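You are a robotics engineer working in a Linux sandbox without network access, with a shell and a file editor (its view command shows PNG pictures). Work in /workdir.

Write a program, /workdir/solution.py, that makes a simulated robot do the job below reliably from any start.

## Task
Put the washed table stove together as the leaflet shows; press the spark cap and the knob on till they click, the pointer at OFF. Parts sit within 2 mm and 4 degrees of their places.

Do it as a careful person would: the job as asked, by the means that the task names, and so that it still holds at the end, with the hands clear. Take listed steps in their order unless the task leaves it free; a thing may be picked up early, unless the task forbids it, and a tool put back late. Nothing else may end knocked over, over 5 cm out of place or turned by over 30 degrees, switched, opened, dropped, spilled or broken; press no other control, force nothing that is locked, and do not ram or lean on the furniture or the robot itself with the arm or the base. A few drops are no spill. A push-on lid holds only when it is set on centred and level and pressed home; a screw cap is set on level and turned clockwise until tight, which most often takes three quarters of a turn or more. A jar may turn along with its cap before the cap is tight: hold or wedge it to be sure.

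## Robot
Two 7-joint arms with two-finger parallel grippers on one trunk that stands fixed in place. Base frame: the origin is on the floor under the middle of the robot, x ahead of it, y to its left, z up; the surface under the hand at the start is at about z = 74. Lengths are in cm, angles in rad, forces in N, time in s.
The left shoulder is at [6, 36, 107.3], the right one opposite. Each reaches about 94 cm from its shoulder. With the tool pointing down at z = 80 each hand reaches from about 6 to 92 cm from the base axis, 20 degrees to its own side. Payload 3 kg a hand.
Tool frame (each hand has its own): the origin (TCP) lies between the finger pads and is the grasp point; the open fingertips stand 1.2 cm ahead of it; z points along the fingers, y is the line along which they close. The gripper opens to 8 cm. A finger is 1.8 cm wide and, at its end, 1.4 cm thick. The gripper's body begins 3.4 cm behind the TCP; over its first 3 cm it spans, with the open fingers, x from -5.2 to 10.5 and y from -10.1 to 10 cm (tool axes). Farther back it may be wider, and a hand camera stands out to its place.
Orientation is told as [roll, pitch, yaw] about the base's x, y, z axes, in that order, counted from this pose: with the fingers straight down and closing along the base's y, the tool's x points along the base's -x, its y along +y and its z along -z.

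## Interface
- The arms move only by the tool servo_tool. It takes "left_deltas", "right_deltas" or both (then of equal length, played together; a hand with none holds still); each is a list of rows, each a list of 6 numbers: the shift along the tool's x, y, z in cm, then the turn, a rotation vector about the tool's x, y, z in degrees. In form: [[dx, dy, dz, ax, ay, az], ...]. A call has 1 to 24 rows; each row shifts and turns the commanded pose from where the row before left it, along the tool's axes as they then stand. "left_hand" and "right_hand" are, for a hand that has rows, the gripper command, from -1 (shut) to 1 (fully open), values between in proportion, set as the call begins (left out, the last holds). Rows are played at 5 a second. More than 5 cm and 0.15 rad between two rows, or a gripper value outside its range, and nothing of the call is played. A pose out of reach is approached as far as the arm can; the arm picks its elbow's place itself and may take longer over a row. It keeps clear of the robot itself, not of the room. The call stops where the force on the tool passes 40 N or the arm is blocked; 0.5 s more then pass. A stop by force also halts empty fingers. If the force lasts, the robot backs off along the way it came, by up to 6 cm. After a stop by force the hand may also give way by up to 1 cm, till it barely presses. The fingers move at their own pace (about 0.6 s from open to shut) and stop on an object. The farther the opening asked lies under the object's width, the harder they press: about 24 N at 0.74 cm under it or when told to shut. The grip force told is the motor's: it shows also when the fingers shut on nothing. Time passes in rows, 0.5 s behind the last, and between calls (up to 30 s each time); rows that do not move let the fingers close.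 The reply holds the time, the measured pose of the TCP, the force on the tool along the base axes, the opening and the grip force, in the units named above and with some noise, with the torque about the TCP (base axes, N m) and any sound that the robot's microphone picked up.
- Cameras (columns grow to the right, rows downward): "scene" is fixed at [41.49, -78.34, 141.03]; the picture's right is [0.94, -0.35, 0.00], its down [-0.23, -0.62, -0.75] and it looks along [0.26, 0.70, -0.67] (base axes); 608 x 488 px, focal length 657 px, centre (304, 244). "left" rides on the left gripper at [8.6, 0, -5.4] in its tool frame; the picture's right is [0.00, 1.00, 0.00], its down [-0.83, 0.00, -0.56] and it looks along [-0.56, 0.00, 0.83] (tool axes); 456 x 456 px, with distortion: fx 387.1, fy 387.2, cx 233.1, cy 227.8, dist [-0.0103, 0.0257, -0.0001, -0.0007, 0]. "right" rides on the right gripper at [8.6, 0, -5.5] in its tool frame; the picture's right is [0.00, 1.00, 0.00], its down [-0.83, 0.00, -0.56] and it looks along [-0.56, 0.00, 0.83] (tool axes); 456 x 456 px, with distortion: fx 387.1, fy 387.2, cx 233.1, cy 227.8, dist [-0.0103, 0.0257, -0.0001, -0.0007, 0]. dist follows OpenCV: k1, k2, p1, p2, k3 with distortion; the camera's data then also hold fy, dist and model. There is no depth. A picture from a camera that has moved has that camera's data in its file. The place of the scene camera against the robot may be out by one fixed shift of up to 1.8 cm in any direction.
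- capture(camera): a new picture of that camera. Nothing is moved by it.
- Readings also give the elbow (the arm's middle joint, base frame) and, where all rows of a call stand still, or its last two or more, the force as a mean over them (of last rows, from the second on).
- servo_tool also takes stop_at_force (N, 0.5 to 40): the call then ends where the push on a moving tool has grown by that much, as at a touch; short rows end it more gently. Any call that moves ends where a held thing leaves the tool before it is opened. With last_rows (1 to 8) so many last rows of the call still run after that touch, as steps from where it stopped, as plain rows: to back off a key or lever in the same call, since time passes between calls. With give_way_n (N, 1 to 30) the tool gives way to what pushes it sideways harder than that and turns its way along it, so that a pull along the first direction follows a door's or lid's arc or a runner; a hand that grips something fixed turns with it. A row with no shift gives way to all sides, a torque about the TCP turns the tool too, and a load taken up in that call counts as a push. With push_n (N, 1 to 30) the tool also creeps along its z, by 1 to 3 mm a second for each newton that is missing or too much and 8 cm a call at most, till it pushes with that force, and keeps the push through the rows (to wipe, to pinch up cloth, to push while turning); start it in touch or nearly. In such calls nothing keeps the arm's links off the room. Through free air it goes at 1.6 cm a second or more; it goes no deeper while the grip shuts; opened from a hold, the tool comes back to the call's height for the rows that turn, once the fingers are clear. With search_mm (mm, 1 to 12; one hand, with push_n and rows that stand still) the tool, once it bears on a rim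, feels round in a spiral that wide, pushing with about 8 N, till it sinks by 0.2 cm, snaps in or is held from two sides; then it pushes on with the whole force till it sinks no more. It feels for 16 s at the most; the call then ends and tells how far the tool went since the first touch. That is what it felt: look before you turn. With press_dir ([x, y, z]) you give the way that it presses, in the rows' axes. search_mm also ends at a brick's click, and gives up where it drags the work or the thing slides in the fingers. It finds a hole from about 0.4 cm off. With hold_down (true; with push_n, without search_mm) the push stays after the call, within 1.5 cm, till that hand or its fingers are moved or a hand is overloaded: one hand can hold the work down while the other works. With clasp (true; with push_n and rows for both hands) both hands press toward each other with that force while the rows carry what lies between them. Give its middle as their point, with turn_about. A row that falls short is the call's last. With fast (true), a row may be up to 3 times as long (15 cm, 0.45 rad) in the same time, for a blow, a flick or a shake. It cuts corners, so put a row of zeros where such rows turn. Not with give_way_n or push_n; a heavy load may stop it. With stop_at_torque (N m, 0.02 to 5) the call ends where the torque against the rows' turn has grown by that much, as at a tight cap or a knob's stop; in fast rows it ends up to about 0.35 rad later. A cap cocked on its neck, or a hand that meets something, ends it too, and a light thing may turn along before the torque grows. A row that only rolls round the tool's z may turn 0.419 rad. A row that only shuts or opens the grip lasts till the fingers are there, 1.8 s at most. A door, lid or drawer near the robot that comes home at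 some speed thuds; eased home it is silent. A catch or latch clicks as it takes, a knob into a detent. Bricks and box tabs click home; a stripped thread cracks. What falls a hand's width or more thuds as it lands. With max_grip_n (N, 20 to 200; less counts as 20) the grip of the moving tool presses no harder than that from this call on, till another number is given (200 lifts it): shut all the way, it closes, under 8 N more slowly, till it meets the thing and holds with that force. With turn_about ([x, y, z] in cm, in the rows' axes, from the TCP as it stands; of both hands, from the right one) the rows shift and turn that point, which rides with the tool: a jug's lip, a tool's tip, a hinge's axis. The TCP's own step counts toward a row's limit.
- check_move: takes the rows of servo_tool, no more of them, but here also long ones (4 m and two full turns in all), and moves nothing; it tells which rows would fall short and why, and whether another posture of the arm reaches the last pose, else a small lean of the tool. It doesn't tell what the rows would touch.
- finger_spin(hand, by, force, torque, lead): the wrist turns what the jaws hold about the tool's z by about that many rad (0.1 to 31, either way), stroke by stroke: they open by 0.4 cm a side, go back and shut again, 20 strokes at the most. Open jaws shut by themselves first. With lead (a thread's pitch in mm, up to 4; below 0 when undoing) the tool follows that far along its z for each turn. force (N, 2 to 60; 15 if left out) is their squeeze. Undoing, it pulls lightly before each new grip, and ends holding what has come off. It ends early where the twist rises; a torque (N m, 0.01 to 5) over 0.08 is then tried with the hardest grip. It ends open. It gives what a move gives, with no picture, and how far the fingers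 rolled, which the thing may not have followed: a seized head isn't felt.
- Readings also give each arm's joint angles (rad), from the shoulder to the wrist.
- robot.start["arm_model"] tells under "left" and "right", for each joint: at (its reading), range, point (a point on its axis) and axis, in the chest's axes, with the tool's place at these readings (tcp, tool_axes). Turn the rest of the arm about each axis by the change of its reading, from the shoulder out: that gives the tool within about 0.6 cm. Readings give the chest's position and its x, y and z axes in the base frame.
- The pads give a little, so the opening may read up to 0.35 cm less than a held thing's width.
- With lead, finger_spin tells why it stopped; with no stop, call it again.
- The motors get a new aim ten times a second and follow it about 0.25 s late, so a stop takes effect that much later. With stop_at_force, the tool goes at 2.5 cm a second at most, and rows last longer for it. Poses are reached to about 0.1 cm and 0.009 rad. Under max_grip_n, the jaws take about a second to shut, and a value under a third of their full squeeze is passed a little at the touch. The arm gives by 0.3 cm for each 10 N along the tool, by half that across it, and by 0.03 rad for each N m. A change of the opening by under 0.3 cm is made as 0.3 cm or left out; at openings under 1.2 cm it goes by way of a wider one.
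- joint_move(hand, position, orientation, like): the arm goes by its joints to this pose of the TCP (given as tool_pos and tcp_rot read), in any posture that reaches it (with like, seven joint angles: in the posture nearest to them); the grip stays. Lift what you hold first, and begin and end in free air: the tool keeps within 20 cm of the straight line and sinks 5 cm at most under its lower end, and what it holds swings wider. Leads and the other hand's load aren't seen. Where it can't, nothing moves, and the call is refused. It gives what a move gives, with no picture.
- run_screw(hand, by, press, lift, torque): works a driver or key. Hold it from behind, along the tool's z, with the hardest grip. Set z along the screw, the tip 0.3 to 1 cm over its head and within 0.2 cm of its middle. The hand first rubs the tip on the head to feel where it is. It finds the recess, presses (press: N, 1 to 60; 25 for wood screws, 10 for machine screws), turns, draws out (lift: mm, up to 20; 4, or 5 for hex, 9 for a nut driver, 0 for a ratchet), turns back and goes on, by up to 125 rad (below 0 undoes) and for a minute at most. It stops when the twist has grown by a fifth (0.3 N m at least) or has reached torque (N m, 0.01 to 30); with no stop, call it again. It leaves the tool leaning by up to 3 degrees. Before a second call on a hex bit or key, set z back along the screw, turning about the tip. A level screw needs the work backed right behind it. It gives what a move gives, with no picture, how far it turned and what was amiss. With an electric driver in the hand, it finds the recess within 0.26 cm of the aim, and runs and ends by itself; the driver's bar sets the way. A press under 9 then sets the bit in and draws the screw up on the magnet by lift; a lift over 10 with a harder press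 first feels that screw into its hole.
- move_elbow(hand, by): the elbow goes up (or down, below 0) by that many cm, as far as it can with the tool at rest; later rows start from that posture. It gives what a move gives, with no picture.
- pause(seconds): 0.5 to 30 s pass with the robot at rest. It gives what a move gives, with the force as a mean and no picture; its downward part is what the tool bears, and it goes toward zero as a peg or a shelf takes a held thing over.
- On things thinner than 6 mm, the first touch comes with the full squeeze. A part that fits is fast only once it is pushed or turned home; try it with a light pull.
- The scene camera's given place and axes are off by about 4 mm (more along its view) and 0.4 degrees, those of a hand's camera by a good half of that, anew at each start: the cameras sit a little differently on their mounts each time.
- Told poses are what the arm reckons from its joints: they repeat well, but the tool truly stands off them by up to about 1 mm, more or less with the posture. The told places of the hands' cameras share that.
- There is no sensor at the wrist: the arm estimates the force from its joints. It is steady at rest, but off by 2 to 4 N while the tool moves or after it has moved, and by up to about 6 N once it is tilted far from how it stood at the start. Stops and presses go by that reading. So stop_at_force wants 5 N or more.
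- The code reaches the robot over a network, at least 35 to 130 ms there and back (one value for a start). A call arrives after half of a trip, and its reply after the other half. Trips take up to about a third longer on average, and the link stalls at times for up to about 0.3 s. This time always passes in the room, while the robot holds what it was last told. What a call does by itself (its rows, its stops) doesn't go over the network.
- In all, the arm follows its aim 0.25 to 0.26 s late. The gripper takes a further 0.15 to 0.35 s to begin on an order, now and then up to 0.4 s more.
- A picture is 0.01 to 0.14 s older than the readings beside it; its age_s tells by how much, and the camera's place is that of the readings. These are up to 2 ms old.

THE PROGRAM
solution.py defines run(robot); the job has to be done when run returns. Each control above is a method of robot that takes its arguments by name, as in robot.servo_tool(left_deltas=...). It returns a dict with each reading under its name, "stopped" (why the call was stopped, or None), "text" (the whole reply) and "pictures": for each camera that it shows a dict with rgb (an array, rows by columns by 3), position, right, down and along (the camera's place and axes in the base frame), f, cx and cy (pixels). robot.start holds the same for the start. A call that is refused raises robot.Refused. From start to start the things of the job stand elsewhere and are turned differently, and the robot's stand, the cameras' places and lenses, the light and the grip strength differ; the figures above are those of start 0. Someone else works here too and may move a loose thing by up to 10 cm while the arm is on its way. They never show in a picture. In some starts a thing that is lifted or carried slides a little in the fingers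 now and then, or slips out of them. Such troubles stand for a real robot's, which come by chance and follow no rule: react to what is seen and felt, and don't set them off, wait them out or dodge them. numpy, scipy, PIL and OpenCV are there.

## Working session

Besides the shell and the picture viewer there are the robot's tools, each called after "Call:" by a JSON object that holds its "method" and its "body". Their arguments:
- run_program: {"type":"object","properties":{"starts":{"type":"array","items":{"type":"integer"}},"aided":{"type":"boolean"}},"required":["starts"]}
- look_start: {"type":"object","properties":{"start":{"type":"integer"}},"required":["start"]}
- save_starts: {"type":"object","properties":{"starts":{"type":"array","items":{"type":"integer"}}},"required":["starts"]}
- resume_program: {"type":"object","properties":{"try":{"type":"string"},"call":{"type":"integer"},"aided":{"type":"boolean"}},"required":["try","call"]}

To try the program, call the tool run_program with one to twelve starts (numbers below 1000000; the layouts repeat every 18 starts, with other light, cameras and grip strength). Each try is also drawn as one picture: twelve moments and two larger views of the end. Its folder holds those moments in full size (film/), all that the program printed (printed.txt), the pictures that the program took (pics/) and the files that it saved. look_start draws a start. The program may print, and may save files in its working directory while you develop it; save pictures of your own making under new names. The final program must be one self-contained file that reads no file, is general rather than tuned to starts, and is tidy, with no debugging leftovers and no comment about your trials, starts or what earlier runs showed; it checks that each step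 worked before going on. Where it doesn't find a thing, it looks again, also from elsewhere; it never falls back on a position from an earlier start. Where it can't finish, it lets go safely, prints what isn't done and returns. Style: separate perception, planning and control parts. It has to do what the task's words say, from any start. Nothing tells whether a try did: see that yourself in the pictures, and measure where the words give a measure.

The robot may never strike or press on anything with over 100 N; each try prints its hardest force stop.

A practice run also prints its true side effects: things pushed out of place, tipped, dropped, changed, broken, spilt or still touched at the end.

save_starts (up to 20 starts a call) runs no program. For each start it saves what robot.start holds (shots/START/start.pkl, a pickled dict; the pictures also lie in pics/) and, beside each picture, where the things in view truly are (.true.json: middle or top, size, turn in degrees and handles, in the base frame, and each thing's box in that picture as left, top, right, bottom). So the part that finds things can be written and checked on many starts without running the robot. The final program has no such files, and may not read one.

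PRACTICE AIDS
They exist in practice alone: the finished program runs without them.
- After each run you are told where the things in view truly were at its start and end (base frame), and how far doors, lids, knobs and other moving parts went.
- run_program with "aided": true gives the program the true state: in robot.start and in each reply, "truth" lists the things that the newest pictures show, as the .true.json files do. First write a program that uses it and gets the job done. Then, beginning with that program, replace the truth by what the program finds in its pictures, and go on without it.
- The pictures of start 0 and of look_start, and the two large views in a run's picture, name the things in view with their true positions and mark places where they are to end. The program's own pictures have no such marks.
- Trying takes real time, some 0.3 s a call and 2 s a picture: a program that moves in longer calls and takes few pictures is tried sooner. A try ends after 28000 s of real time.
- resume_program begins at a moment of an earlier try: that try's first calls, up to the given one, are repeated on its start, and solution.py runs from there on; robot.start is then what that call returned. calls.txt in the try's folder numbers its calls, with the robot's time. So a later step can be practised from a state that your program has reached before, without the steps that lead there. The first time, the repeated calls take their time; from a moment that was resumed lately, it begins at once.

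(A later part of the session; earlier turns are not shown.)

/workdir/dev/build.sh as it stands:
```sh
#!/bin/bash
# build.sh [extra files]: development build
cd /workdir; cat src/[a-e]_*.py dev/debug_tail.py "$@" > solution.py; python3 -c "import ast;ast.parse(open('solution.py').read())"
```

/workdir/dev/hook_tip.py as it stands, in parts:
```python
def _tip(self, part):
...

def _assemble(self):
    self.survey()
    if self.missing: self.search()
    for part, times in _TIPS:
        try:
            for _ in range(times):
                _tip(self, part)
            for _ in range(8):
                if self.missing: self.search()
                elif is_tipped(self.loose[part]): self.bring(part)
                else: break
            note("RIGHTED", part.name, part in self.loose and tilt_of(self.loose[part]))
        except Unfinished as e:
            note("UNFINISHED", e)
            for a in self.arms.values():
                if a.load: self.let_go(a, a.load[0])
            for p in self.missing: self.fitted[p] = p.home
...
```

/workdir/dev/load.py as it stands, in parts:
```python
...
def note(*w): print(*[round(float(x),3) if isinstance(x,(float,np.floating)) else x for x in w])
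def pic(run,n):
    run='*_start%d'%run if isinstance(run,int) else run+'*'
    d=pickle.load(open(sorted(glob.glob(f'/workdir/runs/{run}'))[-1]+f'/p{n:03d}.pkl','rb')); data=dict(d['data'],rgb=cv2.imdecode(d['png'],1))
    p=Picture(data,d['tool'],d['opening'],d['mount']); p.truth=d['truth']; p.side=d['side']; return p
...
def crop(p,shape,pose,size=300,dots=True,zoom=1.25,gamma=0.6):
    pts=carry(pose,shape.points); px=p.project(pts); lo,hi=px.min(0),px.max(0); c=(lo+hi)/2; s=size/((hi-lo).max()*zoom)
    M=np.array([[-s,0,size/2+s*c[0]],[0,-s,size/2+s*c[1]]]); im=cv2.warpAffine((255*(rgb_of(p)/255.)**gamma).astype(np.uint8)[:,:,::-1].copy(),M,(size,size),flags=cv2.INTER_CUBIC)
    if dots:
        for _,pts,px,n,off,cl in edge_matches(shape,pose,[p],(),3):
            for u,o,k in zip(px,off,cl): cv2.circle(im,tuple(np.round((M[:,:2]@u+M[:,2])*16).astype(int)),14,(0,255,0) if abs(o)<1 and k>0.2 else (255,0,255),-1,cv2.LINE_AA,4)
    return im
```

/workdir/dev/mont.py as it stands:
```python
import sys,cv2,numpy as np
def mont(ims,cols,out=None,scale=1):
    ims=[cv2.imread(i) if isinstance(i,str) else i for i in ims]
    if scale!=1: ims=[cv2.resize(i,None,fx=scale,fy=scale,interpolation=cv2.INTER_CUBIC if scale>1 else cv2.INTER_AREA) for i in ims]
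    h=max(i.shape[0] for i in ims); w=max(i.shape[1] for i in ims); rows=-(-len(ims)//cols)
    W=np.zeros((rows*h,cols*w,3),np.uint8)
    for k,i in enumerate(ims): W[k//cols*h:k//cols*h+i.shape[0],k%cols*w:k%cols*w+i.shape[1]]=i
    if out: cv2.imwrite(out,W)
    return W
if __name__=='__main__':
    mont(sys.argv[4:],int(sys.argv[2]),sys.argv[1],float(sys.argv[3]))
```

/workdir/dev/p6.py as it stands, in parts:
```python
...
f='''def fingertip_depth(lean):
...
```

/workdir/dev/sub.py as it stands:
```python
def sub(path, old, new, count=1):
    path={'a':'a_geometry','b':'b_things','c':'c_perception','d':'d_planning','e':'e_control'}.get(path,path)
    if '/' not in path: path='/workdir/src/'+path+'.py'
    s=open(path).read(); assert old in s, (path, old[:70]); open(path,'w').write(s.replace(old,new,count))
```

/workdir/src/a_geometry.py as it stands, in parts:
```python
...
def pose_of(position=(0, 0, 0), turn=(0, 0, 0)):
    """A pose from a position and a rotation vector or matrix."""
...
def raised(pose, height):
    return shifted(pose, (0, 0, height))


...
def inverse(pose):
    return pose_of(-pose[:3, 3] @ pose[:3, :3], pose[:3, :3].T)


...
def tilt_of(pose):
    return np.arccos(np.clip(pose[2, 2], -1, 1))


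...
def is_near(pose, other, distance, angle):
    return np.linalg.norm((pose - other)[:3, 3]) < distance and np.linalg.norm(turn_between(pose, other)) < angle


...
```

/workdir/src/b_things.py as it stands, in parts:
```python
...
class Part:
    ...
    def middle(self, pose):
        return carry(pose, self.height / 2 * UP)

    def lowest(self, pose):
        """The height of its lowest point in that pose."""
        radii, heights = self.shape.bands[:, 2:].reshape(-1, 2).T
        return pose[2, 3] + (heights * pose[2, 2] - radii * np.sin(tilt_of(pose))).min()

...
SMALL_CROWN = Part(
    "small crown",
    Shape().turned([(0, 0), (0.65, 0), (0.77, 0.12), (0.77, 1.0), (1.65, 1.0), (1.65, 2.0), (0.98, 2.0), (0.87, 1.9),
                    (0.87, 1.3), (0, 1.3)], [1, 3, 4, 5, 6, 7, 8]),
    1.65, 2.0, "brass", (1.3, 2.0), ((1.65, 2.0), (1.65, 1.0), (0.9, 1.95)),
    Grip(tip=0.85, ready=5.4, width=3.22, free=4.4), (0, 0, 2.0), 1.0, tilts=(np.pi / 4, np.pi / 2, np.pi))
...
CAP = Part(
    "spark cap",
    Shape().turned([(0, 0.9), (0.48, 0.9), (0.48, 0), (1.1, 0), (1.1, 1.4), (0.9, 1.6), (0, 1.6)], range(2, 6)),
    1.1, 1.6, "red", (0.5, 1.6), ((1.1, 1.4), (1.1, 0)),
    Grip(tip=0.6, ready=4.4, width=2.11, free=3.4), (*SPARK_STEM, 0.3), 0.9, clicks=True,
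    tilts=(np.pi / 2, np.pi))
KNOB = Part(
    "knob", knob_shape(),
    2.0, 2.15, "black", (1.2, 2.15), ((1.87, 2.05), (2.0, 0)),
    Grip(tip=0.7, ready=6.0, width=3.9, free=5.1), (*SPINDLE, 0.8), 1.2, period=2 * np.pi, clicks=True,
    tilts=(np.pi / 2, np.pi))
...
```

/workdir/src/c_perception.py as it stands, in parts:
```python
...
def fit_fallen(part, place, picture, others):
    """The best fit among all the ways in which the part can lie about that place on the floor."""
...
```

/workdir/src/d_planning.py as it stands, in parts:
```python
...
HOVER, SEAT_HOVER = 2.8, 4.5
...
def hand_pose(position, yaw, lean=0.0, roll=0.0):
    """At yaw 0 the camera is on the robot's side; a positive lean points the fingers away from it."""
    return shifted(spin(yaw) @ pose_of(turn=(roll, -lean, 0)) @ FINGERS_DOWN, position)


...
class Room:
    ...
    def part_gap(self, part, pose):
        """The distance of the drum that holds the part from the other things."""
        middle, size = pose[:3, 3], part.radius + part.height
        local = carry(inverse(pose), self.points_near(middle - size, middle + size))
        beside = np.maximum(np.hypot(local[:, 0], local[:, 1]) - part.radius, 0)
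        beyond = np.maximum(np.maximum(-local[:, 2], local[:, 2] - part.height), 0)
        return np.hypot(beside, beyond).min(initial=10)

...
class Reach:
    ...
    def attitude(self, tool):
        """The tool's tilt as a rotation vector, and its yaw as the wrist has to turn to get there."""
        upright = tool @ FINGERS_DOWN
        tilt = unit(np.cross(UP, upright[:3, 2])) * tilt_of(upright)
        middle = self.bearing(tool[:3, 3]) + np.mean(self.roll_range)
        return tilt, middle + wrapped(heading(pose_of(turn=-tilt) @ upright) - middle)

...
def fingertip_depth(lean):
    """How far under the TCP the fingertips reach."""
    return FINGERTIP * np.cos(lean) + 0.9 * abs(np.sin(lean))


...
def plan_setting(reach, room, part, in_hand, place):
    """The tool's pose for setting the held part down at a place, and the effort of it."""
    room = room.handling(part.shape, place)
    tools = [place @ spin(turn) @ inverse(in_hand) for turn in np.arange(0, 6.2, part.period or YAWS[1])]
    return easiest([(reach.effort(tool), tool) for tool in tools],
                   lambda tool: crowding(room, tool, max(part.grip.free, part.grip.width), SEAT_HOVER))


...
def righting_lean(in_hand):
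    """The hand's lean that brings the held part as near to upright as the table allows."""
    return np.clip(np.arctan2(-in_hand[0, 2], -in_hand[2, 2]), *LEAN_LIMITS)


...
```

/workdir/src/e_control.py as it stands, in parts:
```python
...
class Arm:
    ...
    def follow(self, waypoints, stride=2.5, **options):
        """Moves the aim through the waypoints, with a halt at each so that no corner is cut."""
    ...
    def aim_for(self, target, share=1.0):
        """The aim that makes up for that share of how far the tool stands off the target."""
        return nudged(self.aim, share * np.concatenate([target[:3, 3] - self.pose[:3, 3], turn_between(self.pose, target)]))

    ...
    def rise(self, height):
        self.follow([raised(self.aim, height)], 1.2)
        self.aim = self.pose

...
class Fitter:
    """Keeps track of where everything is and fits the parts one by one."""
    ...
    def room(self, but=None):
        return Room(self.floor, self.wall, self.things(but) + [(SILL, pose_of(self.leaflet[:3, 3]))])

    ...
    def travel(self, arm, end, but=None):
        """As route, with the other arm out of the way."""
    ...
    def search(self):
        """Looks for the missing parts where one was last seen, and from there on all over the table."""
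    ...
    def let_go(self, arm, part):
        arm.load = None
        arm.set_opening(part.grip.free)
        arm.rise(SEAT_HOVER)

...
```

```bash
cd /workdir; for s in 6 2; do echo == $s; grep -v -E "calibrated|leaflet|edge" runs/023_start$s/notes.txt | cut -c1-210 | head -70; done
```

```text
== 6
[92s c44 p16] spotted spark cap [46.611  0.617 74.855] 0.0 True
[92s c44 p16] SABOTAGE small crown ('left', (array([-0.45,  0.26,  0.  ]), np.float64(-2.0943951023931957)))
[104s c48 p17] standing small crown [56.767 18.375 74.035] 0.0 0.88 145
[110s c52 p17] grip small crown [-0.007 -0.065  0.027] 3.2
[111s c53 p17] UNFINISHED there is no place to set the small crown down
[114s c55 p17] SABOTAGE spark cap ('left', (array([-0.135, -0.502,  0.   ]), np.float64(-0.26179938779915)))
[121s c58 p18] standing spark cap [46.625  0.577 74.041] 0.0 0.749 86
[128s c62 p18] grip spark cap [-0.045  0.053 -0.05 ] 2.08
[138s c66 p18] putback spark cap [46.625  0.577 74.055] (array([ 0.425, -0.736,  0.   ]), np.float64(-2.617993877991495)) [0.01  0.025 0.037]
[151s c72 p19] fallen spark cap [(np.float64(0.0), np.float64(0.31), 100), (np.float64(1.6), np.float64(0.79), 87), (np.float64(1.6), np.float64(0.65), 108), (np.float64(1.6), np.float64(0.48), 108), (np.float6
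[151s c72 p19] spotted spark cap [46.252  1.199 75.155] 1.571 True
[151s c72 p19] TIPPED spark cap [46.252  1.199 75.155] 1.571 [{'name': 'red spark cap', 'centre': [46.3, 1.1, 75.1], 'size': [2.2, 2.2, 1.6], 'yaw': -59.0, 'tilt': 90, 'foot_top_z': [73.6, 76.5]}]
[151s c72 p19] plan spark cap left (array([ 0.438, -0.728,  0.   ]), np.float64(-2.5996228052691723))
[164s c76 p20] fallen spark cap [(np.float64(0.0), np.float64(0.26), 94), (np.float64(1.6), np.float64(0.7), 111), (np.float64(1.6), np.float64(0.47), 82), (np.float64(1.6), np.float64(0.36), 62), (np.float64(3
[171s c80 p20] grip spark cap [ 0.008  0.074 -0.023] 2.08
[180s c84 p20]   reply left [57.07 18.77 77.5 ] [0.1, 0.2, -0.9] 2.08 stopped in row 7 (left hand): the force on the tool changed by as much as was asked; the commanded pose now lies on the row's line, as far a
[182s c85 p20]   reply left [57.08 18.77 77.5 ] [0.0, -0.9, -0.7] 2.08 stopped in row 3 (left hand): the force on the tool changed by as much as was asked; the commanded pose now lies on the row's line, as far 
[182s c85 p20] putback spark cap [56.767 18.375 74.055] (array([-0.45,  0.26,  0.  ]), np.float64(-2.0943951023931957)) [ 0.072 -0.026  1.857]
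[193s c90 p21] fallen spark cap [(np.float64(0.0), np.float64(0.44), 101), (np.float64(1.6), np.float64(0.43), 91), (np.float64(1.6), np.float64(0.45), 102), (np.float64(1.6), np.float64(0.33), 91), (np.float64
[195s c92 p22] fallen spark cap [(np.float64(0.0), np.float64(0.55), 101), (np.float64(1.6), np.float64(0.42), 100), (np.float64(1.6), np.float64(0.41), 99), (np.float64(1.6), np.float64(0.47), 94), (np.float64
[195s c92 p22] spotted spark cap [58.516 18.225 74.855] 0.0 True
[195s c92 p22] RIGHTED spark cap 0.0
[195s c92 p22] SABOTAGE knob ('right', (array([-0.135, -0.502,  0.   ]), np.float64(-0.26179938779915035)))
[215s c97 p23] standing knob [ 73.645 -35.365  74.133] -0.126 0.724 108
[222s c101 p23] grip knob [-0.015  0.055 -0.022] 3.87
[223s c102 p23] UNFINISHED there is no place to set the knob down
== 2
[75s c40 p15] SABOTAGE small crown ('left', (array([-0.45, -0.26,  0.  ]), np.float64(-1.0471975511965979)))
[100s c46 p16] standing small crown [63.649 11.222 74.04 ] 0.0 0.858 144
[106s c50 p16] grip small crown [-0.019  0.038  0.101] 3.2
[108s c51 p16] UNFINISHED there is no place to set the small crown down
[111s c53 p16] SABOTAGE spark cap ('left', (array([-0.26, -0.45,  0.  ]), np.float64(-0.5235987755982991)))
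[115s c56 p17] standing spark cap [46.422  4.268 74.1  ] 0.0 0.795 87
[121s c60 p17] grip spark cap [-0.022 -0.018 -0.019] 2.05
[132s c64 p17] putback spark cap [46.422  4.268 74.116] (array([ 0.425, -0.736,  0.   ]), np.float64(-2.617993877991495)) [-0.023 -0.055  0.006]
[144s c70 p18] fallen spark cap [(np.float64(0.0), np.float64(0.35), 101), (np.float64(1.6), np.float64(0.71), 88), (np.float64(1.6), np.float64(0.54), 107), (np.float64(1.6), np.float64(0.57), 88), (np.float64
[144s c70 p18] fallen spark cap [(np.float64(1.6), np.float64(0.45), 49), (np.float64(1.6), np.float64(0.71), 78), (np.float64(1.6), np.float64(0.53), 44), (np.float64(3.1), np.float64(0.42), 46)]
[144s c70 p18] fallen spark cap [(np.float64(1.6), np.float64(0.69), 75), (np.float64(1.6), np.float64(0.62), 38), (np.float64(1.6), np.float64(0.62), 36), (np.float64(3.1), np.float64(0.55), 46)]
[144s c70 p18] spotted spark cap [46.767  4.102 75.216] 1.571 True
[144s c70 p18] TIPPED spark cap [46.767  4.102 75.216] 1.571 [{'name': 'red spark cap', 'centre': [46.8, 4.2, 75.1], 'size': [2.2, 2.2, 1.6], 'yaw': 120.0, 'tilt': 87, 'foot_top_z': [73.9, 76.2]}]
[144s c70 p18] draw spark cap left (array([0., 0., 0.]), np.float64(-2.220446049250313e-16)) [ 0. -6.  0.]
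[152s c73 p19] fallen spark cap [(np.float64(0.0), np.float64(0.26), 96), (np.float64(1.6), np.float64(0.58), 86), (np.float64(1.6), np.float64(0.39), 108), (np.float64(1.6), np.float64(0.31), 90), (np.float64(
[158s c77 p19]   reply left [46.75  8.75 77.43] [-2.2, -1.4, 1.6] 7.99 stopped in row 10 (left hand): the force on the tool changed by as much as was asked; the commanded pose now lies on the row's line, as far
[165s c82 p19] draw spark cap right (array([0., 0., 0.]), np.float64(0.0)) [ 0. -6.  0.]
[186s c87 p20] fallen spark cap [(np.float64(1.6), np.float64(0.06), 90), (np.float64(1.6), np.float64(0.06), 102), (np.float64(1.6), np.float64(0.06), 101), (np.float64(3.1), np.float64(0.03), 96)]
[186s c87 p20] fallen spark cap [(np.float64(1.6), np.float64(0.34), 82), (np.float64(1.6), np.float64(0.33), 110), (np.float64(1.6), np.float64(0.22), 82), (np.float64(3.1), np.float64(0.15), 93)]
[189s c89 p21] fallen spark cap [(np.float64(0.0), np.float64(0.48), 101), (np.float64(1.6), np.float64(0.68), 92), (np.float64(1.6), np.float64(0.67), 92), (np.float64(1.6), np.float64(0.57), 102), (np.float64
[189s c89 p21] fallen spark cap [(np.float64(1.6), np.float64(0.29), 101), (np.float64(1.6), np.float64(0.26), 101), (np.float64(1.6), np.float64(0.25), 101), (np.float64(3.1), np.float64(0.39), 106)]
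[189s c89 p21] fallen spark cap [(np.float64(1.6), np.float64(0.3), 101), (np.float64(1.6), np.float64(0.2), 99), (np.float64(1.6), np.float64(0.25), 101), (np.float64(3.1), np.float64(0.3), 89)]
[189s c89 p21] spotted spark cap [47.181  3.361 75.216] 1.571 True
[189s c89 p21] plan spark cap left (array([ 0.366, -0.767,  0.   ]), np.float64(-2.6960934064763733))
[214s c95 p22] fallen spark cap [(np.float64(0.0), np.float64(0.21), 78), (np.float64(1.6), np.float64(0.68), 111), (np.float64(1.6), np.float64(0.7), 111), (np.float64(1.6), np.float64(0.34), 82), (np.float64(
[220s c99 p22] grip spark cap [ 0.015 -0.024  0.046] 2.09
[230s c103 p22]   reply left [63.44 11.67 77.53] [0.2, 1.9, 2.3] 2.09 stopped in row 7 (left hand): the force on the tool changed by as much as was asked; the commanded pose now lies on the row's line, as far a
[231s c104 p22]   reply left [63.45 11.67 77.53] [0.5, 1.4, 1.7] 2.09 stopped in row 3 (left hand): the force on the tool changed by as much as was asked; the commanded pose now lies on the row's line, as far a
[231s c104 p22] putback spark cap [63.649 11.222 74.116] (array([-0.45, -0.26,  0.  ]), np.float64(-1.0471975511965985)) [ 0.048 -0.038  1.825]
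[240s c109 p23] fallen spark cap [(np.float64(0.0), np.float64(0.44), 101), (np.float64(1.6), np.float64(0.42), 91), (np.float64(1.6), np.float64(0.4), 91), (np.float64(1.6), np.float64(0.29), 103), (np.float64
[240s c109 p23] fallen spark cap [(np.float64(1.6), np.float64(0.28), 112), (np.float64(1.6), np.float64(0.17), 107), (np.float64(1.6), np.float64(0.22), 89), (np.float64(3.1), np.float64(0.11), 87)]
[242s c111 p24] fallen spark cap [(np.float64(0.0), np.float64(0.52), 101), (np.float64(1.6), np.float64(0.46), 90), (np.float64(1.6), np.float64(0.37), 105), (np.float64(1.6), np.float64(0.47), 89), (np.float6
[242s c111 p24] spotted spark cap [64.96  10.868 74.916] 0.0 True
[242s c111 p24] RIGHTED spark cap 0.0
[242s c111 p24] SABOTAGE knob ('right', (array([-0.  , -0.52,  0.  ]), np.float64(1.1102230246251565e-16)))
[262s c116 p25] standing knob [ 72.934 -36.26   74.178] -1.36 0.78 110
[268s c120 p25] grip knob [-0.034  0.    -0.147] 3.85
[269s c121 p25] UNFINISHED there is no place to set the knob down
```

```bash
cd /workdir/dev; cat > p9.py <<'E'
from sub import sub
sub('d','''def footing(part, in_hand):
    """The level frame, told in the tool's, on which the held part comes down in that lean."""
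    lean = righting_lean(in_hand)
    tool = hand_pose(0, 0, lean)
    pose = tool @ in_hand
    level = min(part.lowest(pose), -fingertip_depth(lean) - 0.1)
    return inverse(tool) @ pose_of((*part.middle(pose)[:2], level))
''','''def plan_put_downs(reach, room, part, in_hand, places):
    """Yields poses of the tool that set the held part down at a free one of the places, the most upright first."""
    gaps = [min(room.part_gap(part, raised(place, 0.3)), 3) for place in places]
    places = [places[index] for index in np.argsort(np.negative(gaps), kind="stable") if gaps[index] > 0.5]
    for lean in righting_lean(in_hand) * np.array([1, 0.7, 0]):
        hand = hand_pose(0, 0, lean)
        pose = hand @ in_hand
        footing = pose_of((*part.middle(pose)[:2], min(part.lowest(pose), -fingertip_depth(lean) - 0.1)))
        for place in places:
            tool, _ = plan_setting(reach, room, part, inverse(hand) @ footing, place)
            if tool is not None:
                yield tool
''')
sub('e','''        part, foot, room = arm.load[0], footing(*arm.load), self.room()
        for place in sorted(self.cleared[::-1], key=lambda place: -min(room.part_gap(part, raised(place, 0.3)), 3)):
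            tool, _ = plan_setting(arm.reach, room, part, foot, place)
            if tool is not None and self.travel(arm, raised(tool, SEAT_HOVER)):
                arm.follow([raised(tool, 0.6)], 0.6, **arm.GUARD)
                arm.follow([arm.aim_for(tool)], 0.2, **arm.GUARD)
                note("putback", part.name, place[:3, 3], arm.reach.attitude(tool), arm.pose[:3, 3] - tool[:3, 3])
                self.let_go(arm, part)
            if not arm.load:
                return
''','''        part = arm.load[0]
        for tool in itertools.islice(plan_put_downs(arm.reach, self.room(), *arm.load, self.cleared[::-1]), 6):
            if self.travel(arm, raised(tool, SEAT_HOVER)):
                if arm.follow([raised(tool, 0.6)], 0.6, **arm.GUARD):
                    arm.follow([arm.aim_for(tool)], 0.2, **arm.GUARD)
                note("putback", part.name, tool[:3, 3], arm.reach.attitude(tool), arm.pose[:3, 3] - tool[:3, 3])
                if is_near(arm.pose, tool, 1.2, 0.1):
                    self.let_go(arm, part)
                else:
                    arm.rise(SEAT_HOVER)
            if not arm.load:
                return
''')
sub('c','''[(round(tilt_of(f.pose), 1), round(f.backing, 2), f.count) for f in fits if f])''','''" ".join(f"{tilt_of(f.pose):.1f}:{f.backing:.2f}" for f in fits if f))''')
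E
python3 p9.py
python3 - <<'E'
s=open('/workdir/dev/hook_tip.py').read()
s=s[:s.index('def _assemble')]+'''_fit_part0 = Fitter.fit_part
def _fit_part(self, part):
    for _ in range(_TIPS.pop(part, 0)):
        if self.missing: self.search()
        if part in self.loose: _tip(self, part)
    _fit_part0(self, part)
Fitter.fit_part = _fit_part
_TIPS = {SMALL_CROWN: 1, CAP: 1, KNOB: 1}
'''
open('/workdir/dev/hook_tip.py','w').write(s)
E
cat > y6.py <<'E'
from load import *
ims=[]
for run,n,pl in (('023_start6',19,(46.25,1.2)),('023_start6',20,(46.25,1.2)),('023_start2',19,(46.77,4.1)),('023_start2',22,(47.18,3.36))):
    p=pic(run,n); f=fit_fallen(CAP,np.array([*pl,74.05]),p,())
    ims.append(np.vstack([crop(p,CAP.shape,f.pose,330,False),crop(p,CAP.shape,f.pose,330)]))
cv2.imwrite('m1.png',np.hstack(ims))
E
python3 y6.py; cd ..; bash dev/build.sh dev/hook_tip.py
```

```text
fallen spark cap 0.0:0.31 1.6:0.79 1.6:0.65 1.6:0.48 3.1:0.27
fallen spark cap 0.0:0.26 1.6:0.70 1.6:0.47 1.6:0.40 3.1:0.27
fallen spark cap 0.0:0.27 1.6:0.58 1.6:0.42 1.6:0.32 3.1:0.22
fallen spark cap 0.0:0.22 1.6:0.72 1.6:0.71 1.6:0.42 3.1:0.24
```

View /workdir/dev/m1.png

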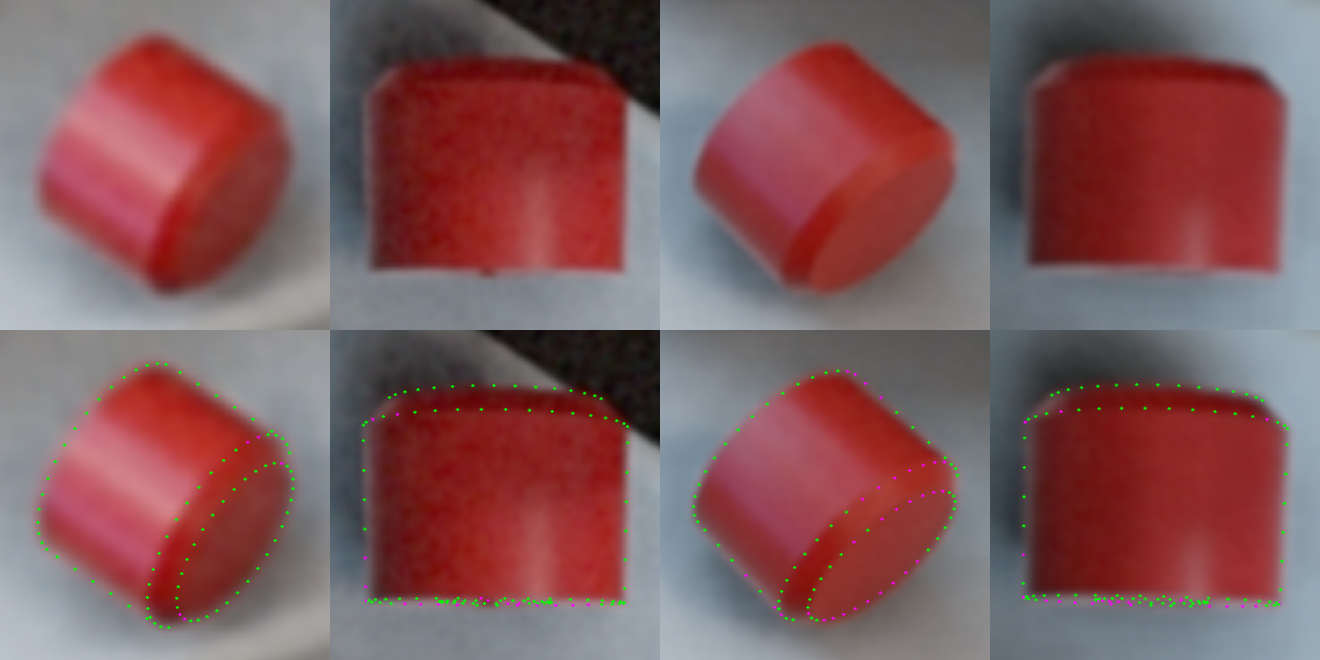

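Call:
{"method": "run_program", "body": {"starts": [6,2,3], "aided": true}}

```text
start 6: the program ran to its end; ended at 920 s after 439 calls; force stops 0; side effects: none; picture: runs/024_start6/film.png
truly, at the start (base frame, cm): blue spill dish middle [68.9, -20.8, 74.7], turned -97.0 degrees; burner body middle [54.6, -19.5, 75.4], turned -68.0 degrees; small brass crown middle [56.8, 18.5, 75.0], turned -86.0 degrees; small flame disc middle [50.2, 16.7, 74.6], turned -138.0 degrees; large brass crown middle [52.6, -32.6, 74.7], turned -69.0 degrees; black flame ring middle [54.6, 28.7, 74.5], turned -73.0 degrees; pan support middle [73.2, 26.7, 77.0], turned -14.0 degrees; chrome bezel middle [63.2, -39.5, 74.3], turned -144.0 degrees; stove knob middle [73.7, -35.3, 75.1], turned 82.0 degrees; red spark cap middle [46.6, 0.6, 74.8], turned 19.0 degrees; table stove middle [63.5, 1.0, 77.5], turned -90.0 degrees; stove leaflet middle [85.0, -10.3, 88.7], turned -89.0 degrees; coconut cham-cham middle [56.8, -57.3, 75.5], turned -180.0 degrees; steel katori bowl middle [42.8, -53.5, 75.4], turned 90.0 degrees; press handle middle [54.8, 49.3, 74.8], turned -180.0 degrees; sweets plate middle [56.8, -60.0, 74.8], turned 90.0 degrees
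truly, at the end (base frame, cm): blue spill dish middle [66.0, 0.9, 79.7], turned -97.0 degrees; burner body middle [66.0, 1.0, 80.5], turned -52.0 degrees; small brass crown middle [66.1, 1.0, 82.0], turned 165.0 degrees; small flame disc middle [66.1, 0.9, 83.0], turned -123.0 degrees; large brass crown middle [66.1, 1.0, 81.4], turned -40.0 degrees; black flame ring middle [66.1, 1.1, 82.1], turned -88.0 degrees; pan support middle [66.0, 1.0, 82.0], turned -90.0 degrees; chrome bezel middle [54.2, -4.2, 79.3], turned -113.0 degrees; stove knob middle [57.5, -14.3, 75.1], turned -139.0 degrees; red spark cap middle [54.0, 6.8, 80.1], turned -105.0 degrees; steel katori bowl middle [42.8, -53.5, 75.4], turned 90.0 degrees; table stove middle [63.5, 1.0, 77.5], turned -90.0 degrees; steel katori bowl middle [42.8, -64.5, 75.4], turned 90.0 degrees; coconut cham-cham middle [56.8, -57.3, 75.5], turned -180.0 degrees; sweets plate middle [56.8, -60.0, 74.8], turned 90.0 degrees; coconut cham-cham middle [56.8, -62.8, 75.5], turned -180.0 degrees
Stopped: no hand can get at the knob
Not done: knob (not fitted)

start 2: the program ran to its end; ended at 699 s after 366 calls; force stops 0; side effects: none; picture: runs/024_start2/film.png
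truly, at the start (base frame, cm): blue spill dish middle [68.8, -24.5, 74.7], turned -95.0 degrees; burner body middle [52.8, -24.6, 75.4], turned -177.0 degrees; small brass crown middle [63.7, 11.3, 75.0], turned 64.0 degrees; small flame disc middle [52.8, 12.2, 74.6], turned -124.0 degrees; large brass crown middle [54.7, -38.7, 74.7], turned 96.0 degrees; black flame ring middle [50.2, 28.3, 74.5], turned -130.0 degrees; pan support middle [68.9, 28.7, 77.0], turned -20.0 degrees; chrome bezel middle [81.4, -40.7, 74.3], turned 92.0 degrees; stove knob middle [73.0, -36.2, 75.1], turned 12.0 degrees; red spark cap middle [46.4, 4.3, 74.8], turned -104.0 degrees; table stove middle [63.5, -4.0, 77.5], turned -90.0 degrees; stove leaflet middle [85.5, -12.1, 88.7], turned -88.0 degrees
truly, at the end (base frame, cm): blue spill dish middle [66.0, -4.1, 79.7], turned -95.0 degrees; burner body middle [66.0, -4.0, 80.5], turned -164.0 degrees; small brass crown middle [66.0, -4.0, 82.0], turned 143.0 degrees; small flame disc middle [66.1, -3.9, 83.0], turned -65.0 degrees; large brass crown middle [66.0, -4.0, 81.4], turned 87.0 degrees; black flame ring middle [66.0, -4.1, 82.1], turned -178.0 degrees; pan support middle [66.0, -4.0, 82.0], turned -90.0 degrees; chrome bezel middle [54.2, -9.2, 79.3], turned 76.0 degrees; stove knob middle [54.2, -9.2, 80.9], turned -90.0 degrees; red spark cap middle [54.0, 1.8, 80.1], turned 149.0 degrees; dough roll middle [31.3, 45.3, 76.4], turned -90.0 degrees; steel noodle bowl middle [41.8, 45.3, 75.4], turned -90.0 degrees; steel barrel middle [39.8, 54.8, 76.6], turned -90.0 degrees; dough saucer middle [31.3, 45.3, 74.6], turned 90.0 degrees; wooden piston middle [30.8, 54.8, 75.6], turned -90.0 degrees; table stove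 middle [63.5, -4.0, 77.5], turned -90.0 degrees
The stove is put together.

start 3: the program ran to its end; ended at 234 s after 113 calls; force stops 0; side effects: none; picture: runs/024_start3/film.png
truly, at the start (base frame, cm): blue spill dish middle [74.3, -15.5, 74.7], turned -87.0 degrees; burner body middle [57.2, -12.7, 75.4], turned -87.0 degrees; small brass crown middle [70.1, 23.6, 75.0], turned 74.0 degrees; small flame disc middle [57.6, 21.7, 74.6], turned -76.0 degrees; large brass crown middle [55.4, -23.2, 74.7], turned -88.0 degrees; black flame ring middle [66.8, 37.2, 74.5], turned 8.0 degrees; pan support middle [86.4, 32.2, 77.0], turned -166.0 degrees; chrome bezel middle [82.3, -29.1, 74.3], turned -29.0 degrees; stove knob middle [67.1, -32.4, 75.1], turned 159.0 degrees; red spark cap middle [63.0, 24.5, 74.8], turned -99.0 degrees; table stove middle [68.5, 6.0, 77.5], turned -90.0 degrees; stove leaflet middle [91.1, -2.1, 88.7], turned -88.0 degrees; steel katori bowl middle [47.8, -48.5, 75.4], turned 90.0 degrees
truly, at the end (base frame, cm): blue spill dish middle [70.9, 6.0, 79.7], turned -87.0 degrees; burner body middle [71.0, 6.0, 80.5], turned -101.0 degrees; small brass crown middle [69.0, 21.0, 75.2], turned -108.0 degrees; small flame disc middle [57.6, 21.7, 74.6], turned -76.0 degrees; large brass crown middle [55.4, -23.2, 74.7], turned -88.0 degrees; black flame ring middle [66.8, 37.2, 74.5], turned 8.0 degrees; pan support middle [86.4, 32.2, 77.0], turned -166.0 degrees; chrome bezel middle [82.3, -29.1, 74.3], turned -29.0 degrees; stove knob middle [67.1, -32.4, 75.1], turned 159.0 degrees; red spark cap middle [63.0, 24.5, 74.8], turned -99.0 degrees; steel katori bowl middle [47.8, -48.5, 75.4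], turned 90.0 degrees; table stove middle [68.5, 6.0, 77.5], turned -90.0 degrees; steel katori bowl middle [47.8, -59.5, 75.4], turned 90.0 degrees; coconut cham-cham middle [61.8, -52.2, 75.5], turned -180.0 degrees; sweets plate middle [61.8, -55.0, 74.8], turned 90.0 degrees; coconut cham-cham middle [61.8, -57.7, 75.5], turned -180.0 degrees
Stopped: no hand can get at the small crown
Not done: small crown (not fitted); flame disc (not fitted); large crown (not fitted); flame ring (not fitted); pan support (not fitted); bezel (not fitted); spark cap (not fitted); knob (not fitted)
```

```bash
cd /workdir; for s in 6 2 3; do echo == $s; grep -E "SABO|TIPPED|putback|fallen|spotted|draw|plan (small|spark|knob)|grip (small|spark|knob)|route|reply|lost" runs/024_start$s/notes.txt | sed -e 's/np.float64//g; s/array//g; s/  */ /g' | cut -c1-200 | head -90; done
```

```text
== 6
[93s c44 p16] spotted spark cap [46.586 0.606 74.882] 0.0 True
[114s c49 p17] spotted spill dish [ 68.612 -26.661 74.767] 0.0 True
[168s c87 p25] SABOTAGE small crown ('left', (([-0.45, 0.26, 0. ]), (-2.0943951023931957)))
[199s c97 p26] grip small crown [0.059 0.001 0.039] 3.2
[211s c102 p26] putback small crown [ 53.933 -19.884 75.876] (([ 0.425, -0.736, 0. ]), (-2.617993877991495)) [-0.023 -0.066 0.044]
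[233s c110 p27] fallen small crown 0.0:0.33 0.8:0.73 0.8:0.29 0.8:0.73 1.6:0.34 1.6:0.28 1.6:0.32 3.1:0.35
[233s c110 p27] spotted small crown [ 56.511 -17.896 75.249] 0.785 True
[233s c110 p27] TIPPED small crown [ 56.511 -17.896 75.249] 0.785 [{'name': 'small brass crown', 'centre': [56.5, -17.8, 75.2], 'size': [3.3, 3.3, 2.0], 'yaw': -158.0, 'tilt': 45, 'foot_top_z': [72.9,
[233s c110 p27] plan small crown right (([-0.297, 0.157, 0. ]), (1.0846078397417351))
[244s c114 p28] fallen small crown 0.0:0.25 0.8:0.87 0.8:0.32 0.8:0.22 1.6:0.19 1.6:0.28 1.6:0.21 3.1:0.23
[252s c118 p28] grip small crown [ 0.05 -0.063 -0.092] 3.22
[259s c122 p28] putback small crown [ 56.479 -17.925 75.653] (([ 0.317, -0.317, 0. ]), (0.7853981633974481)) [ 0.021 -0.015 0.047]
[268s c127 p29] fallen small crown 0.0:0.79 0.8:0.55 0.8:0.54 0.8:0.54 1.6:0.36 1.6:0.25 1.6:0.29 3.1:0.36
[268s c127 p29] spotted small crown [ 56.572 -17.742 75.082] 0.0 True
[268s c127 p29] plan small crown right (([0., 0., 0.]), (1.0471975511965979))
[279s c131 p30] fallen small crown 0.0:0.85 0.8:0.33 0.8:0.35 0.8:0.33 1.6:0.30 1.6:0.27 1.6:0.26 3.1:0.27
[286s c135 p30] grip small crown [ 0.032 -0. 0.028] 3.17
[457s c221 p46] reply left [66.17 0.86 84.86] [-1.5, -0.5, 0.9] 0.0 stopped in row 10 (left hand): the force on the tool changed by as much as was asked; the commanded pose now lies on the row's line,
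[544s c269 p55] SABOTAGE spark cap ('left', (([-0.135, -0.502, 0. ]), (-0.2617993877991498)))
[575s c279 p56] grip spark cap [-0.032 0.005 0.052] 2.08
[589s c284 p56] putback spark cap [73.413 27.554 75.65 ] (([-0.821, 0.22 , 0. ]), (1.308996938995747)) [ 0.007 0.046 -0.06 ]
[602s c290 p57] fallen spark cap 0.0:0.30 1.6:0.59 1.6:0.47 1.6:0.38 3.1:0.32
[602s c290 p57] spotted spark cap [73.423 26.646 75.182] 1.571 True
[602s c290 p57] TIPPED spark cap [73.423 26.646 75.182] 1.571 [{'name': 'red spark cap', 'centre': [73.4, 26.7, 75.1], 'size': [2.2, 2.2, 1.6], 'yaw': 165.0, 'tilt': 90, 'foot_top_z': [73.5, 76.6]}]
[602s c290 p57] plan spark cap left (([-0.501, 0.138, 0. ]), (-1.8384681370407794))
[616s c294 p58] fallen spark cap 0.0:0.24 1.6:0.61 1.6:0.72 1.6:0.30 3.1:0.31
[622s c298 p58] grip spark cap [-0.025 0.01 -0.02 ] 2.08
[634s c303 p58] putback spark cap [73.619 27.242 75.65 ] (([-0.821, 0.22 , 0. ]), (1.3089969389957472)) [-0.019 -0.032 0.04 ]
[647s c309 p59] fallen spark cap 0.0:0.79 1.6:0.57 1.6:0.54 1.6:0.44 3.1:0.67
[647s c309 p59] spotted spark cap [73.649 26.892 74.882] 0.0 True
[647s c309 p59] plan spark cap left (([0., 0., 0.]), (3.3306690738754696e-16))
[658s c313 p60] fallen spark cap 0.0:0.83 1.6:0.38 1.6:0.38 1.6:0.43 3.1:0.51
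[664s c317 p60] grip spark cap [ 0.046 0.065 -0.012] 2.08
[676s c326 p62] reply left [54.1 6.72 81.88] [-0.7, -1.5, -0.5] 2.08 stopped in row 4 (left hand): the force on the tool changed by as much as was asked; the commanded pose now lies on the row's line,
[685s c333 p63] reply left [54.05 6.83 81.3 ] [-1.6, 0.1, -0.4] 2.08 stopped in row 4 (left hand): the force on the tool changed by as much as was asked; the commanded pose now lies on the row's line,
[697s c342 p64] reply left [54.14 6.77 82.29] [-0.3, -0.5, 0.9] 0.0 stopped in row 2 (left hand): the force on the tool changed by as much as was asked; the commanded pose now lies on the row's line, 
[699s c343 p64] reply left [54.13 6.74 82.17] [-6.5, 4.7, 24.1] 0.0 ['heard: snap']
[700s c345 p65] SABOTAGE knob ('right', (([ 0. , -0.52, 0. ]), (0.0)))
[731s c355 p66] grip knob [ 0.034 -0.011 -0.003] 3.87
[740s c359 p66] putback knob [ 63.718 -39.606 76.357] (([0. , 0.85, 0. ]), (-1.1102230246251565e-16)) [-0.008 -0.014 0.043]
[749s c364 p67] fallen knob 1.6:0.53 1.6:0.66 1.6:0.44 3.1:0.29
[749s c364 p67] fallen knob 1.6:0.54 1.6:0.41 1.6:0.36 3.1:0.25
[749s c364 p67] fallen knob 1.6:0.54 1.6:0.43 1.6:0.44 3.1:0.28
[749s c364 p67] spotted knob [ 63.098 -40.369 76.092] 1.571 True
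[749s c364 p67] TIPPED knob [ 63.098 -40.369 76.092] 1.571 [{'name': 'stove knob', 'centre': [63.2, -40.3, 76.0], 'size': [4.0, 4.0, 2.2], 'yaw': 90.0, 'tilt': 90, 'foot_top_z': [73.6, 78.3]}]
[749s c364 p67] plan knob right (([-0.003, 0.85 , 0. ]), (0.0036057776208330283))
[760s c368 p68] fallen knob 0.0:0.17 1.6:0.70 1.6:0.70 1.6:0.35 3.1:0.16
[760s c368 p68] plan knob right (([ 0.005, -0.52 , 0. ]), (0.00990119479276963))
[765s c370 p69] fallen knob 1.6:0.39 1.6:0.31 1.6:0.44 3.1:0.21
[765s c370 p69] plan knob right (([ 0.021, 0.85 , -0. ]), (-0.02461829521829384))
[770s c372 p70] fallen knob 0.0:0.11 1.6:0.69 1.6:0.68 1.6:0.46 3.1:0.21
[777s c376 p70] grip knob [-0.042 -0.026 -0.062] 3.85
[786s c380 p70] putback knob [ 63.324 -40.336 75.83 ] (([ 0. , -0.52, 0. ]), (1.1102230246251565e-16)) [0.026 0.026 0.06 ]
[794s c385 p71] fallen knob 0.0:0.78 1.6:0.42 1.6:0.26 1.6:0.36 3.1:0.42
[794s c385 p71] fallen knob 1.6:0.67 1.6:0.44 1.6:0.29 3.1:0.17
[794s c385 p71] fallen knob 1.6:0.66 1.6:0.52 1.6:0.36 3.1:0.31
[794s c385 p71] spotted knob [ 63.758 -40.37 75.157] 0.0 True
[794s c385 p71] plan knob right (([0., 0., 0.]), (-0.3245930983950909))
[805s c389 p72] fallen knob 0.0:0.69 1.6:0.26 1.6:0.21 1.6:0.17 3.1:0.34
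[811s c393 p72] grip knob [-0.039 0.032 -0.022] 3.87
[818s c396 p73] reply right [ 57.43 -16.84 86.27] [0.6, -0.5, -0.5] 2.52 stopped in row 20 (right hand): the held thing left the tool; the commanded pose is now the measured one ['heard: thud']
[819s c397 p73] lost knob [ 57.44 -16.84 86.28] 0.0
[819s c397 p73] route failed right True [ 57.44 -16.84 86.28] [54.245 -4.295 86.347]
[827s c402 p75] fallen knob 0.0:0.72 1.6:0.43 1.6:0.42 1.6:0.39 3.1:0.42
[827s c402 p75] fallen knob 1.6:0.36 1.6:0.31 1.6:0.36 3.1:0.36
[827s c402 p75] fallen knob 1.6:0.43 1.6:0.40 1.6:0.40 3.1:0.21
[827s c402 p75] spotted knob [ 58.142 -19.108 75.157] 0.0 True
[827s c402 p75] plan knob right (([0., 0., 0.]), (-0.9197265876566902))
[839s c406 p76] fallen knob 0.0:0.81 1.6:0.18 1.6:0.23 1.6:0.24 3.1:0.41
[846s c410 p76] grip knob [ 0.012 -0.027 -0.052] 3.82
[850s c413 p77] reply right [ 56.47 -12.81 86.3 ] [-0.2, -2.0, -0.7] 2.83 stopped in row 9 (right hand): the held thing left the tool; the commanded pose is now the measured one ['heard: thud']
[852s c414 p77] lost knob [ 56.48 -12.8 86.3 ] 0.0
[852s c414 p77] route failed right True [ 56.48 -12.8 86.3 ] [54.251 -4.379 86.308]
[859s c419 p79] fallen knob 1.6:0.41 1.6:0.46 1.6:0.35 3.1:0.19
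[859s c419 p79] fallen knob 1.6:0.44 1.6:0.40 1.6:0.31 3.1:0.19
[859s c419 p79] fallen knob 0.0:0.63 1.6:0.47 1.6:0.45 1.6:0.35 3.1:0.33
[859s c419 p79] spotted knob [ 57.489 -14.493 75.157] 0.0 True
[859s c419 p79] plan knob right (([0., 0., 0.]), (1.6830019235454294))
[871s c423 p80] fallen knob 1.6:0.24 1.6:0.30 1.6:0.24 3.1:0.25
[871s c423 p80] fallen knob 1.6:0.21 1.6:0.26 1.6:0.21 3.1:0.18
[871s c423 p80] fallen knob 1.6:0.12 1.6:0.12 1.6:0.17 3.1:0.26
[871s c423 p80] fallen knob 1.6:0.17 1.6:0.18 1.6:0.17 3.1:0.17
[878s c426 p81] fallen knob 1.6:0.51 1.6:0.49 1.6:0.42 3.1:0.31
[878s c426 p81] fallen knob 1.6:0.49 1.6:0.49 1.6:0.29 3.1:0.17
[878s c426 p81] fallen knob 1.6:0.38 1.6:0.43 1.6:0.41 3.1:0.28
[878s c426 p81] spotted knob [ 43.212 -11.957 76.092] 1.571 True
[878s c426 p81] plan knob right (([-0.012, 0.52 , 0. ]), (3.1638144440980653))
[893s c431 p82] fallen knob 0.0:0.21 1.6:0.12 1.6:0.03 1.6:0.06 3.1:0.23
[893s c431 p82] fallen knob 0.0:0.06 1.6:0.62 1.6:0.48 1.6:0.22 3.1:0.32
[893s c431 p82] fallen knob 1.6:0.20 1.6:0.23 1.6:0.25 3.1:0.28
== 2
[148s c82 p23] SABOTAGE small crown ('left', (([-0.45, -0.26, 0. ]), (-1.0471975511965979)))
[172s c88 p24] spotted small crown [71.195 12.119 75.015] 0.0 True
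[172s c88 p24] TIPPED small crown [71.195 12.119 75.015] 0.0 [{'name': 'small brass crown', 'centre': [71.0, 12.4, 75.0], 'size': [3.3, 3.3, 2.0], 'yaw': 68.0, 'tilt': 0, 'foot_top_z': [74.0, 76.0]}]
[172s c88 p24] plan small crown left (([0., 0., 0.]), (-1.3089969389957479))
[181s c94 p25] grip small crown [ 0.03 -0.008 0.003] 3.2
[292s c160 p36] reply right [65.91 -4. 83.43] [-0.7, 0.7, -0.4] 5.65 stopped in row 9 (right hand): the force on the tool changed by as much as was asked; the commanded pose now lies on the row's line
[427s c230 p49] SABOTAGE spark cap ('left', (([-0.26, -0.45, 0. ]), (-0.5235987755982994)))
[455s c239 p50] grip spark cap [ 0.065 -0.001 -0.029] 2.09
[467s c244 p50] putback spark cap [69.471 29.434 75.583] (([-0.736, 0.425, 0. ]), (1.0471975511965976)) [-0.011 0.076 0.007]
[477s c249 p51] fallen spark cap 0.0:0.32 1.6:0.63 1.6:0.35 1.6:0.36 3.1:0.36
[477s c249 p51] spotted spark cap [69.537 28.62 75.115] 1.571 True
[477s c249 p51] TIPPED spark cap [69.537 28.62 75.115] 1.571 [{'name': 'red spark cap', 'centre': [69.5, 28.6, 75.1], 'size': [2.2, 2.2, 1.6], 'yaw': -27.0, 'tilt': 90, 'foot_top_z': [73.5, 76.6]}]
[477s c249 p51] plan spark cap left (([-0.464, 0.235, 0. ]), (-2.0406983017167413))
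[489s c253 p52] fallen spark cap 0.0:0.25 1.6:0.74 1.6:0.61 1.6:0.74 3.1:0.28
[495s c257 p52] grip spark cap [-0.003 -0.004 -0.033] 2.09
[507s c262 p52] putback spark cap [69.653 28.874 75.583] (([-0.736, 0.425, 0. ]), (1.0471975511965974)) [-0.043 -0.064 0.017]
[517s c267 p53] fallen spark cap 0.0:0.83 1.6:0.54 1.6:0.56 1.6:0.48 3.1:0.62
[517s c267 p53] spotted spark cap [69.7 28.653 74.815] 0.0 True
[517s c267 p53] plan spark cap left (([0., 0., 0.]), (-1.1102230246251565e-16))
[527s c271 p54] fallen spark cap 0.0:0.76 1.6:0.34 1.6:0.44 1.6:0.36 3.1:0.39
[533s c275 p54] grip spark cap [0.032 0.019 0.025] 2.09
[558s c294 p57] reply left [54.11 1.61 82.14] [-6.0, 5.6, 21.7] 0.0 ['heard: snap']
[560s c296 p58] SABOTAGE knob ('right', (([ 0. , -0.52, 0. ]), (1.1102230246251565e-16)))
[588s c306 p59] grip knob [0.013 0.011 0.052] 3.85
[597s c310 p59] putback knob [ 55.389 -38.774 76.322] (([0. , 0.85, 0. ]), (1.1102230246251565e-16)) [-0.049 0.004 0.038]
[606s c315 p60] fallen knob 1.6:0.72 1.6:0.53 1.6:0.48 3.1:0.26
[606s c315 p60] fallen knob 1.6:0.17 1.6:0.29 1.6:0.23 3.1:0.18
[606s c315 p60] fallen knob 1.6:0.44 1.6:0.38 1.6:0.43 3.1:0.24
[606s c315 p60] spotted knob [ 54.845 -38.83 76.025] 1.571 True
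[606s c315 p60] TIPPED knob [ 54.845 -38.83 76.025] 1.571 [{'name': 'stove knob', 'centre': [54.9, -38.7, 76.0], 'size': [4.0, 4.0, 2.2], 'yaw': 91.0, 'tilt': 90, 'foot_top_z': [73.7, 78.3]}]
[606s c315 p60] plan knob right (([-0.02, 0.85, 0. ]), (0.02297242167572522))
[616s c319 p61] fallen knob 1.6:0.78 1.6:0.76 1.6:0.17 3.1:0.15
[622s c323 p61] grip knob [-0.009 -0.007 0.025] 3.89
[632s c327 p61] putback knob [ 54.923 -38.753 75.814] (([ 0. , -0.52, 0. ]), (0.0)) [-0.043 -0.147 -0.044]
[641s c332 p62] fallen knob 0.0:0.73 1.6:0.36 1.6:0.34 1.6:0.26 3.1:0.36
[641s c332 p62] fallen knob 1.6:0.41 1.6:0.29 1.6:0.40 3.1:0.25
[641s c332 p62] fallen knob 1.6:0.39 1.6:0.40 1.6:0.21 3.1:0.22
[641s c332 p62] spotted knob [ 55.062 -39.231 75.09 ] 0.0 True
[641s c332 p62] plan knob right (([0., 0., 0.]), (2.345100525882345))
[654s c336 p63] fallen knob 0.0:0.76 1.6:0.32 1.6:0.25 1.6:0.14 3.1:0.26
[660s c340 p63] grip knob [ 0.085 -0.033 -0.015] 3.89
[684s c358 p66] reply right [54.42 -9.3 83.33] [-1.8, 1.8, 0.2] 0.0 stopped in row 2 (right hand): the force on the tool changed by as much as was asked; the commanded pose now lies on the row's line,
[686s c359 p66] reply right [54.42 -9.29 83.2 ] [-8.5, -3.6, 21.0] 0.0 ['heard: snap']
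== 3
[168s c82 p23] SABOTAGE small crown ('left', (([-0.502, 0.135, 0. ]), (-1.832595714594046)))
[185s c90 p24] grip small crown [-0.034 -0.017 -0.051] 3.23
[198s c96 p24] putback small crown [70.194 24.106 75.747] (([-0.821, 0.22 , 0. ]), (1.3089969389957468)) [ 0.006 -0.006 -0.027]
[208s c101 p25] fallen small crown 0.0:0.28 0.8:0.61 0.8:0.61 0.8:0.28 1.6:0.28 1.6:0.25 1.6:0.30 3.1:0.24
[208s c101 p25] spotted small crown [70.028 20.938 75.194] 0.785 True
[208s c101 p25] TIPPED small crown [70.028 20.938 75.194] 0.785 [{'name': 'small brass crown', 'centre': [70.0, 20.9, 75.2], 'size': [3.3, 3.3, 2.0], 'yaw': -135.0, 'tilt': 45, 'foot_top_z': [72.9, 77
[208s c101 p25] draw small crown left (([0., 0., 0.]), (-3.3306690738754696e-16)) [-8. 0. 0.]
[216s c104 p26] fallen small crown 0.8:0.65 0.8:0.31 0.8:0.25 1.6:0.22 1.6:0.22 1.6:0.22 3.1:0.15
[222s c108 p26] reply left [70.01 25.62 78.16] [-1.2, 2.0, 1.2] 8.0 stopped in row 10 (left hand): the force on the tool changed by as much as was asked; the commanded pose now lies on the row's line,
```

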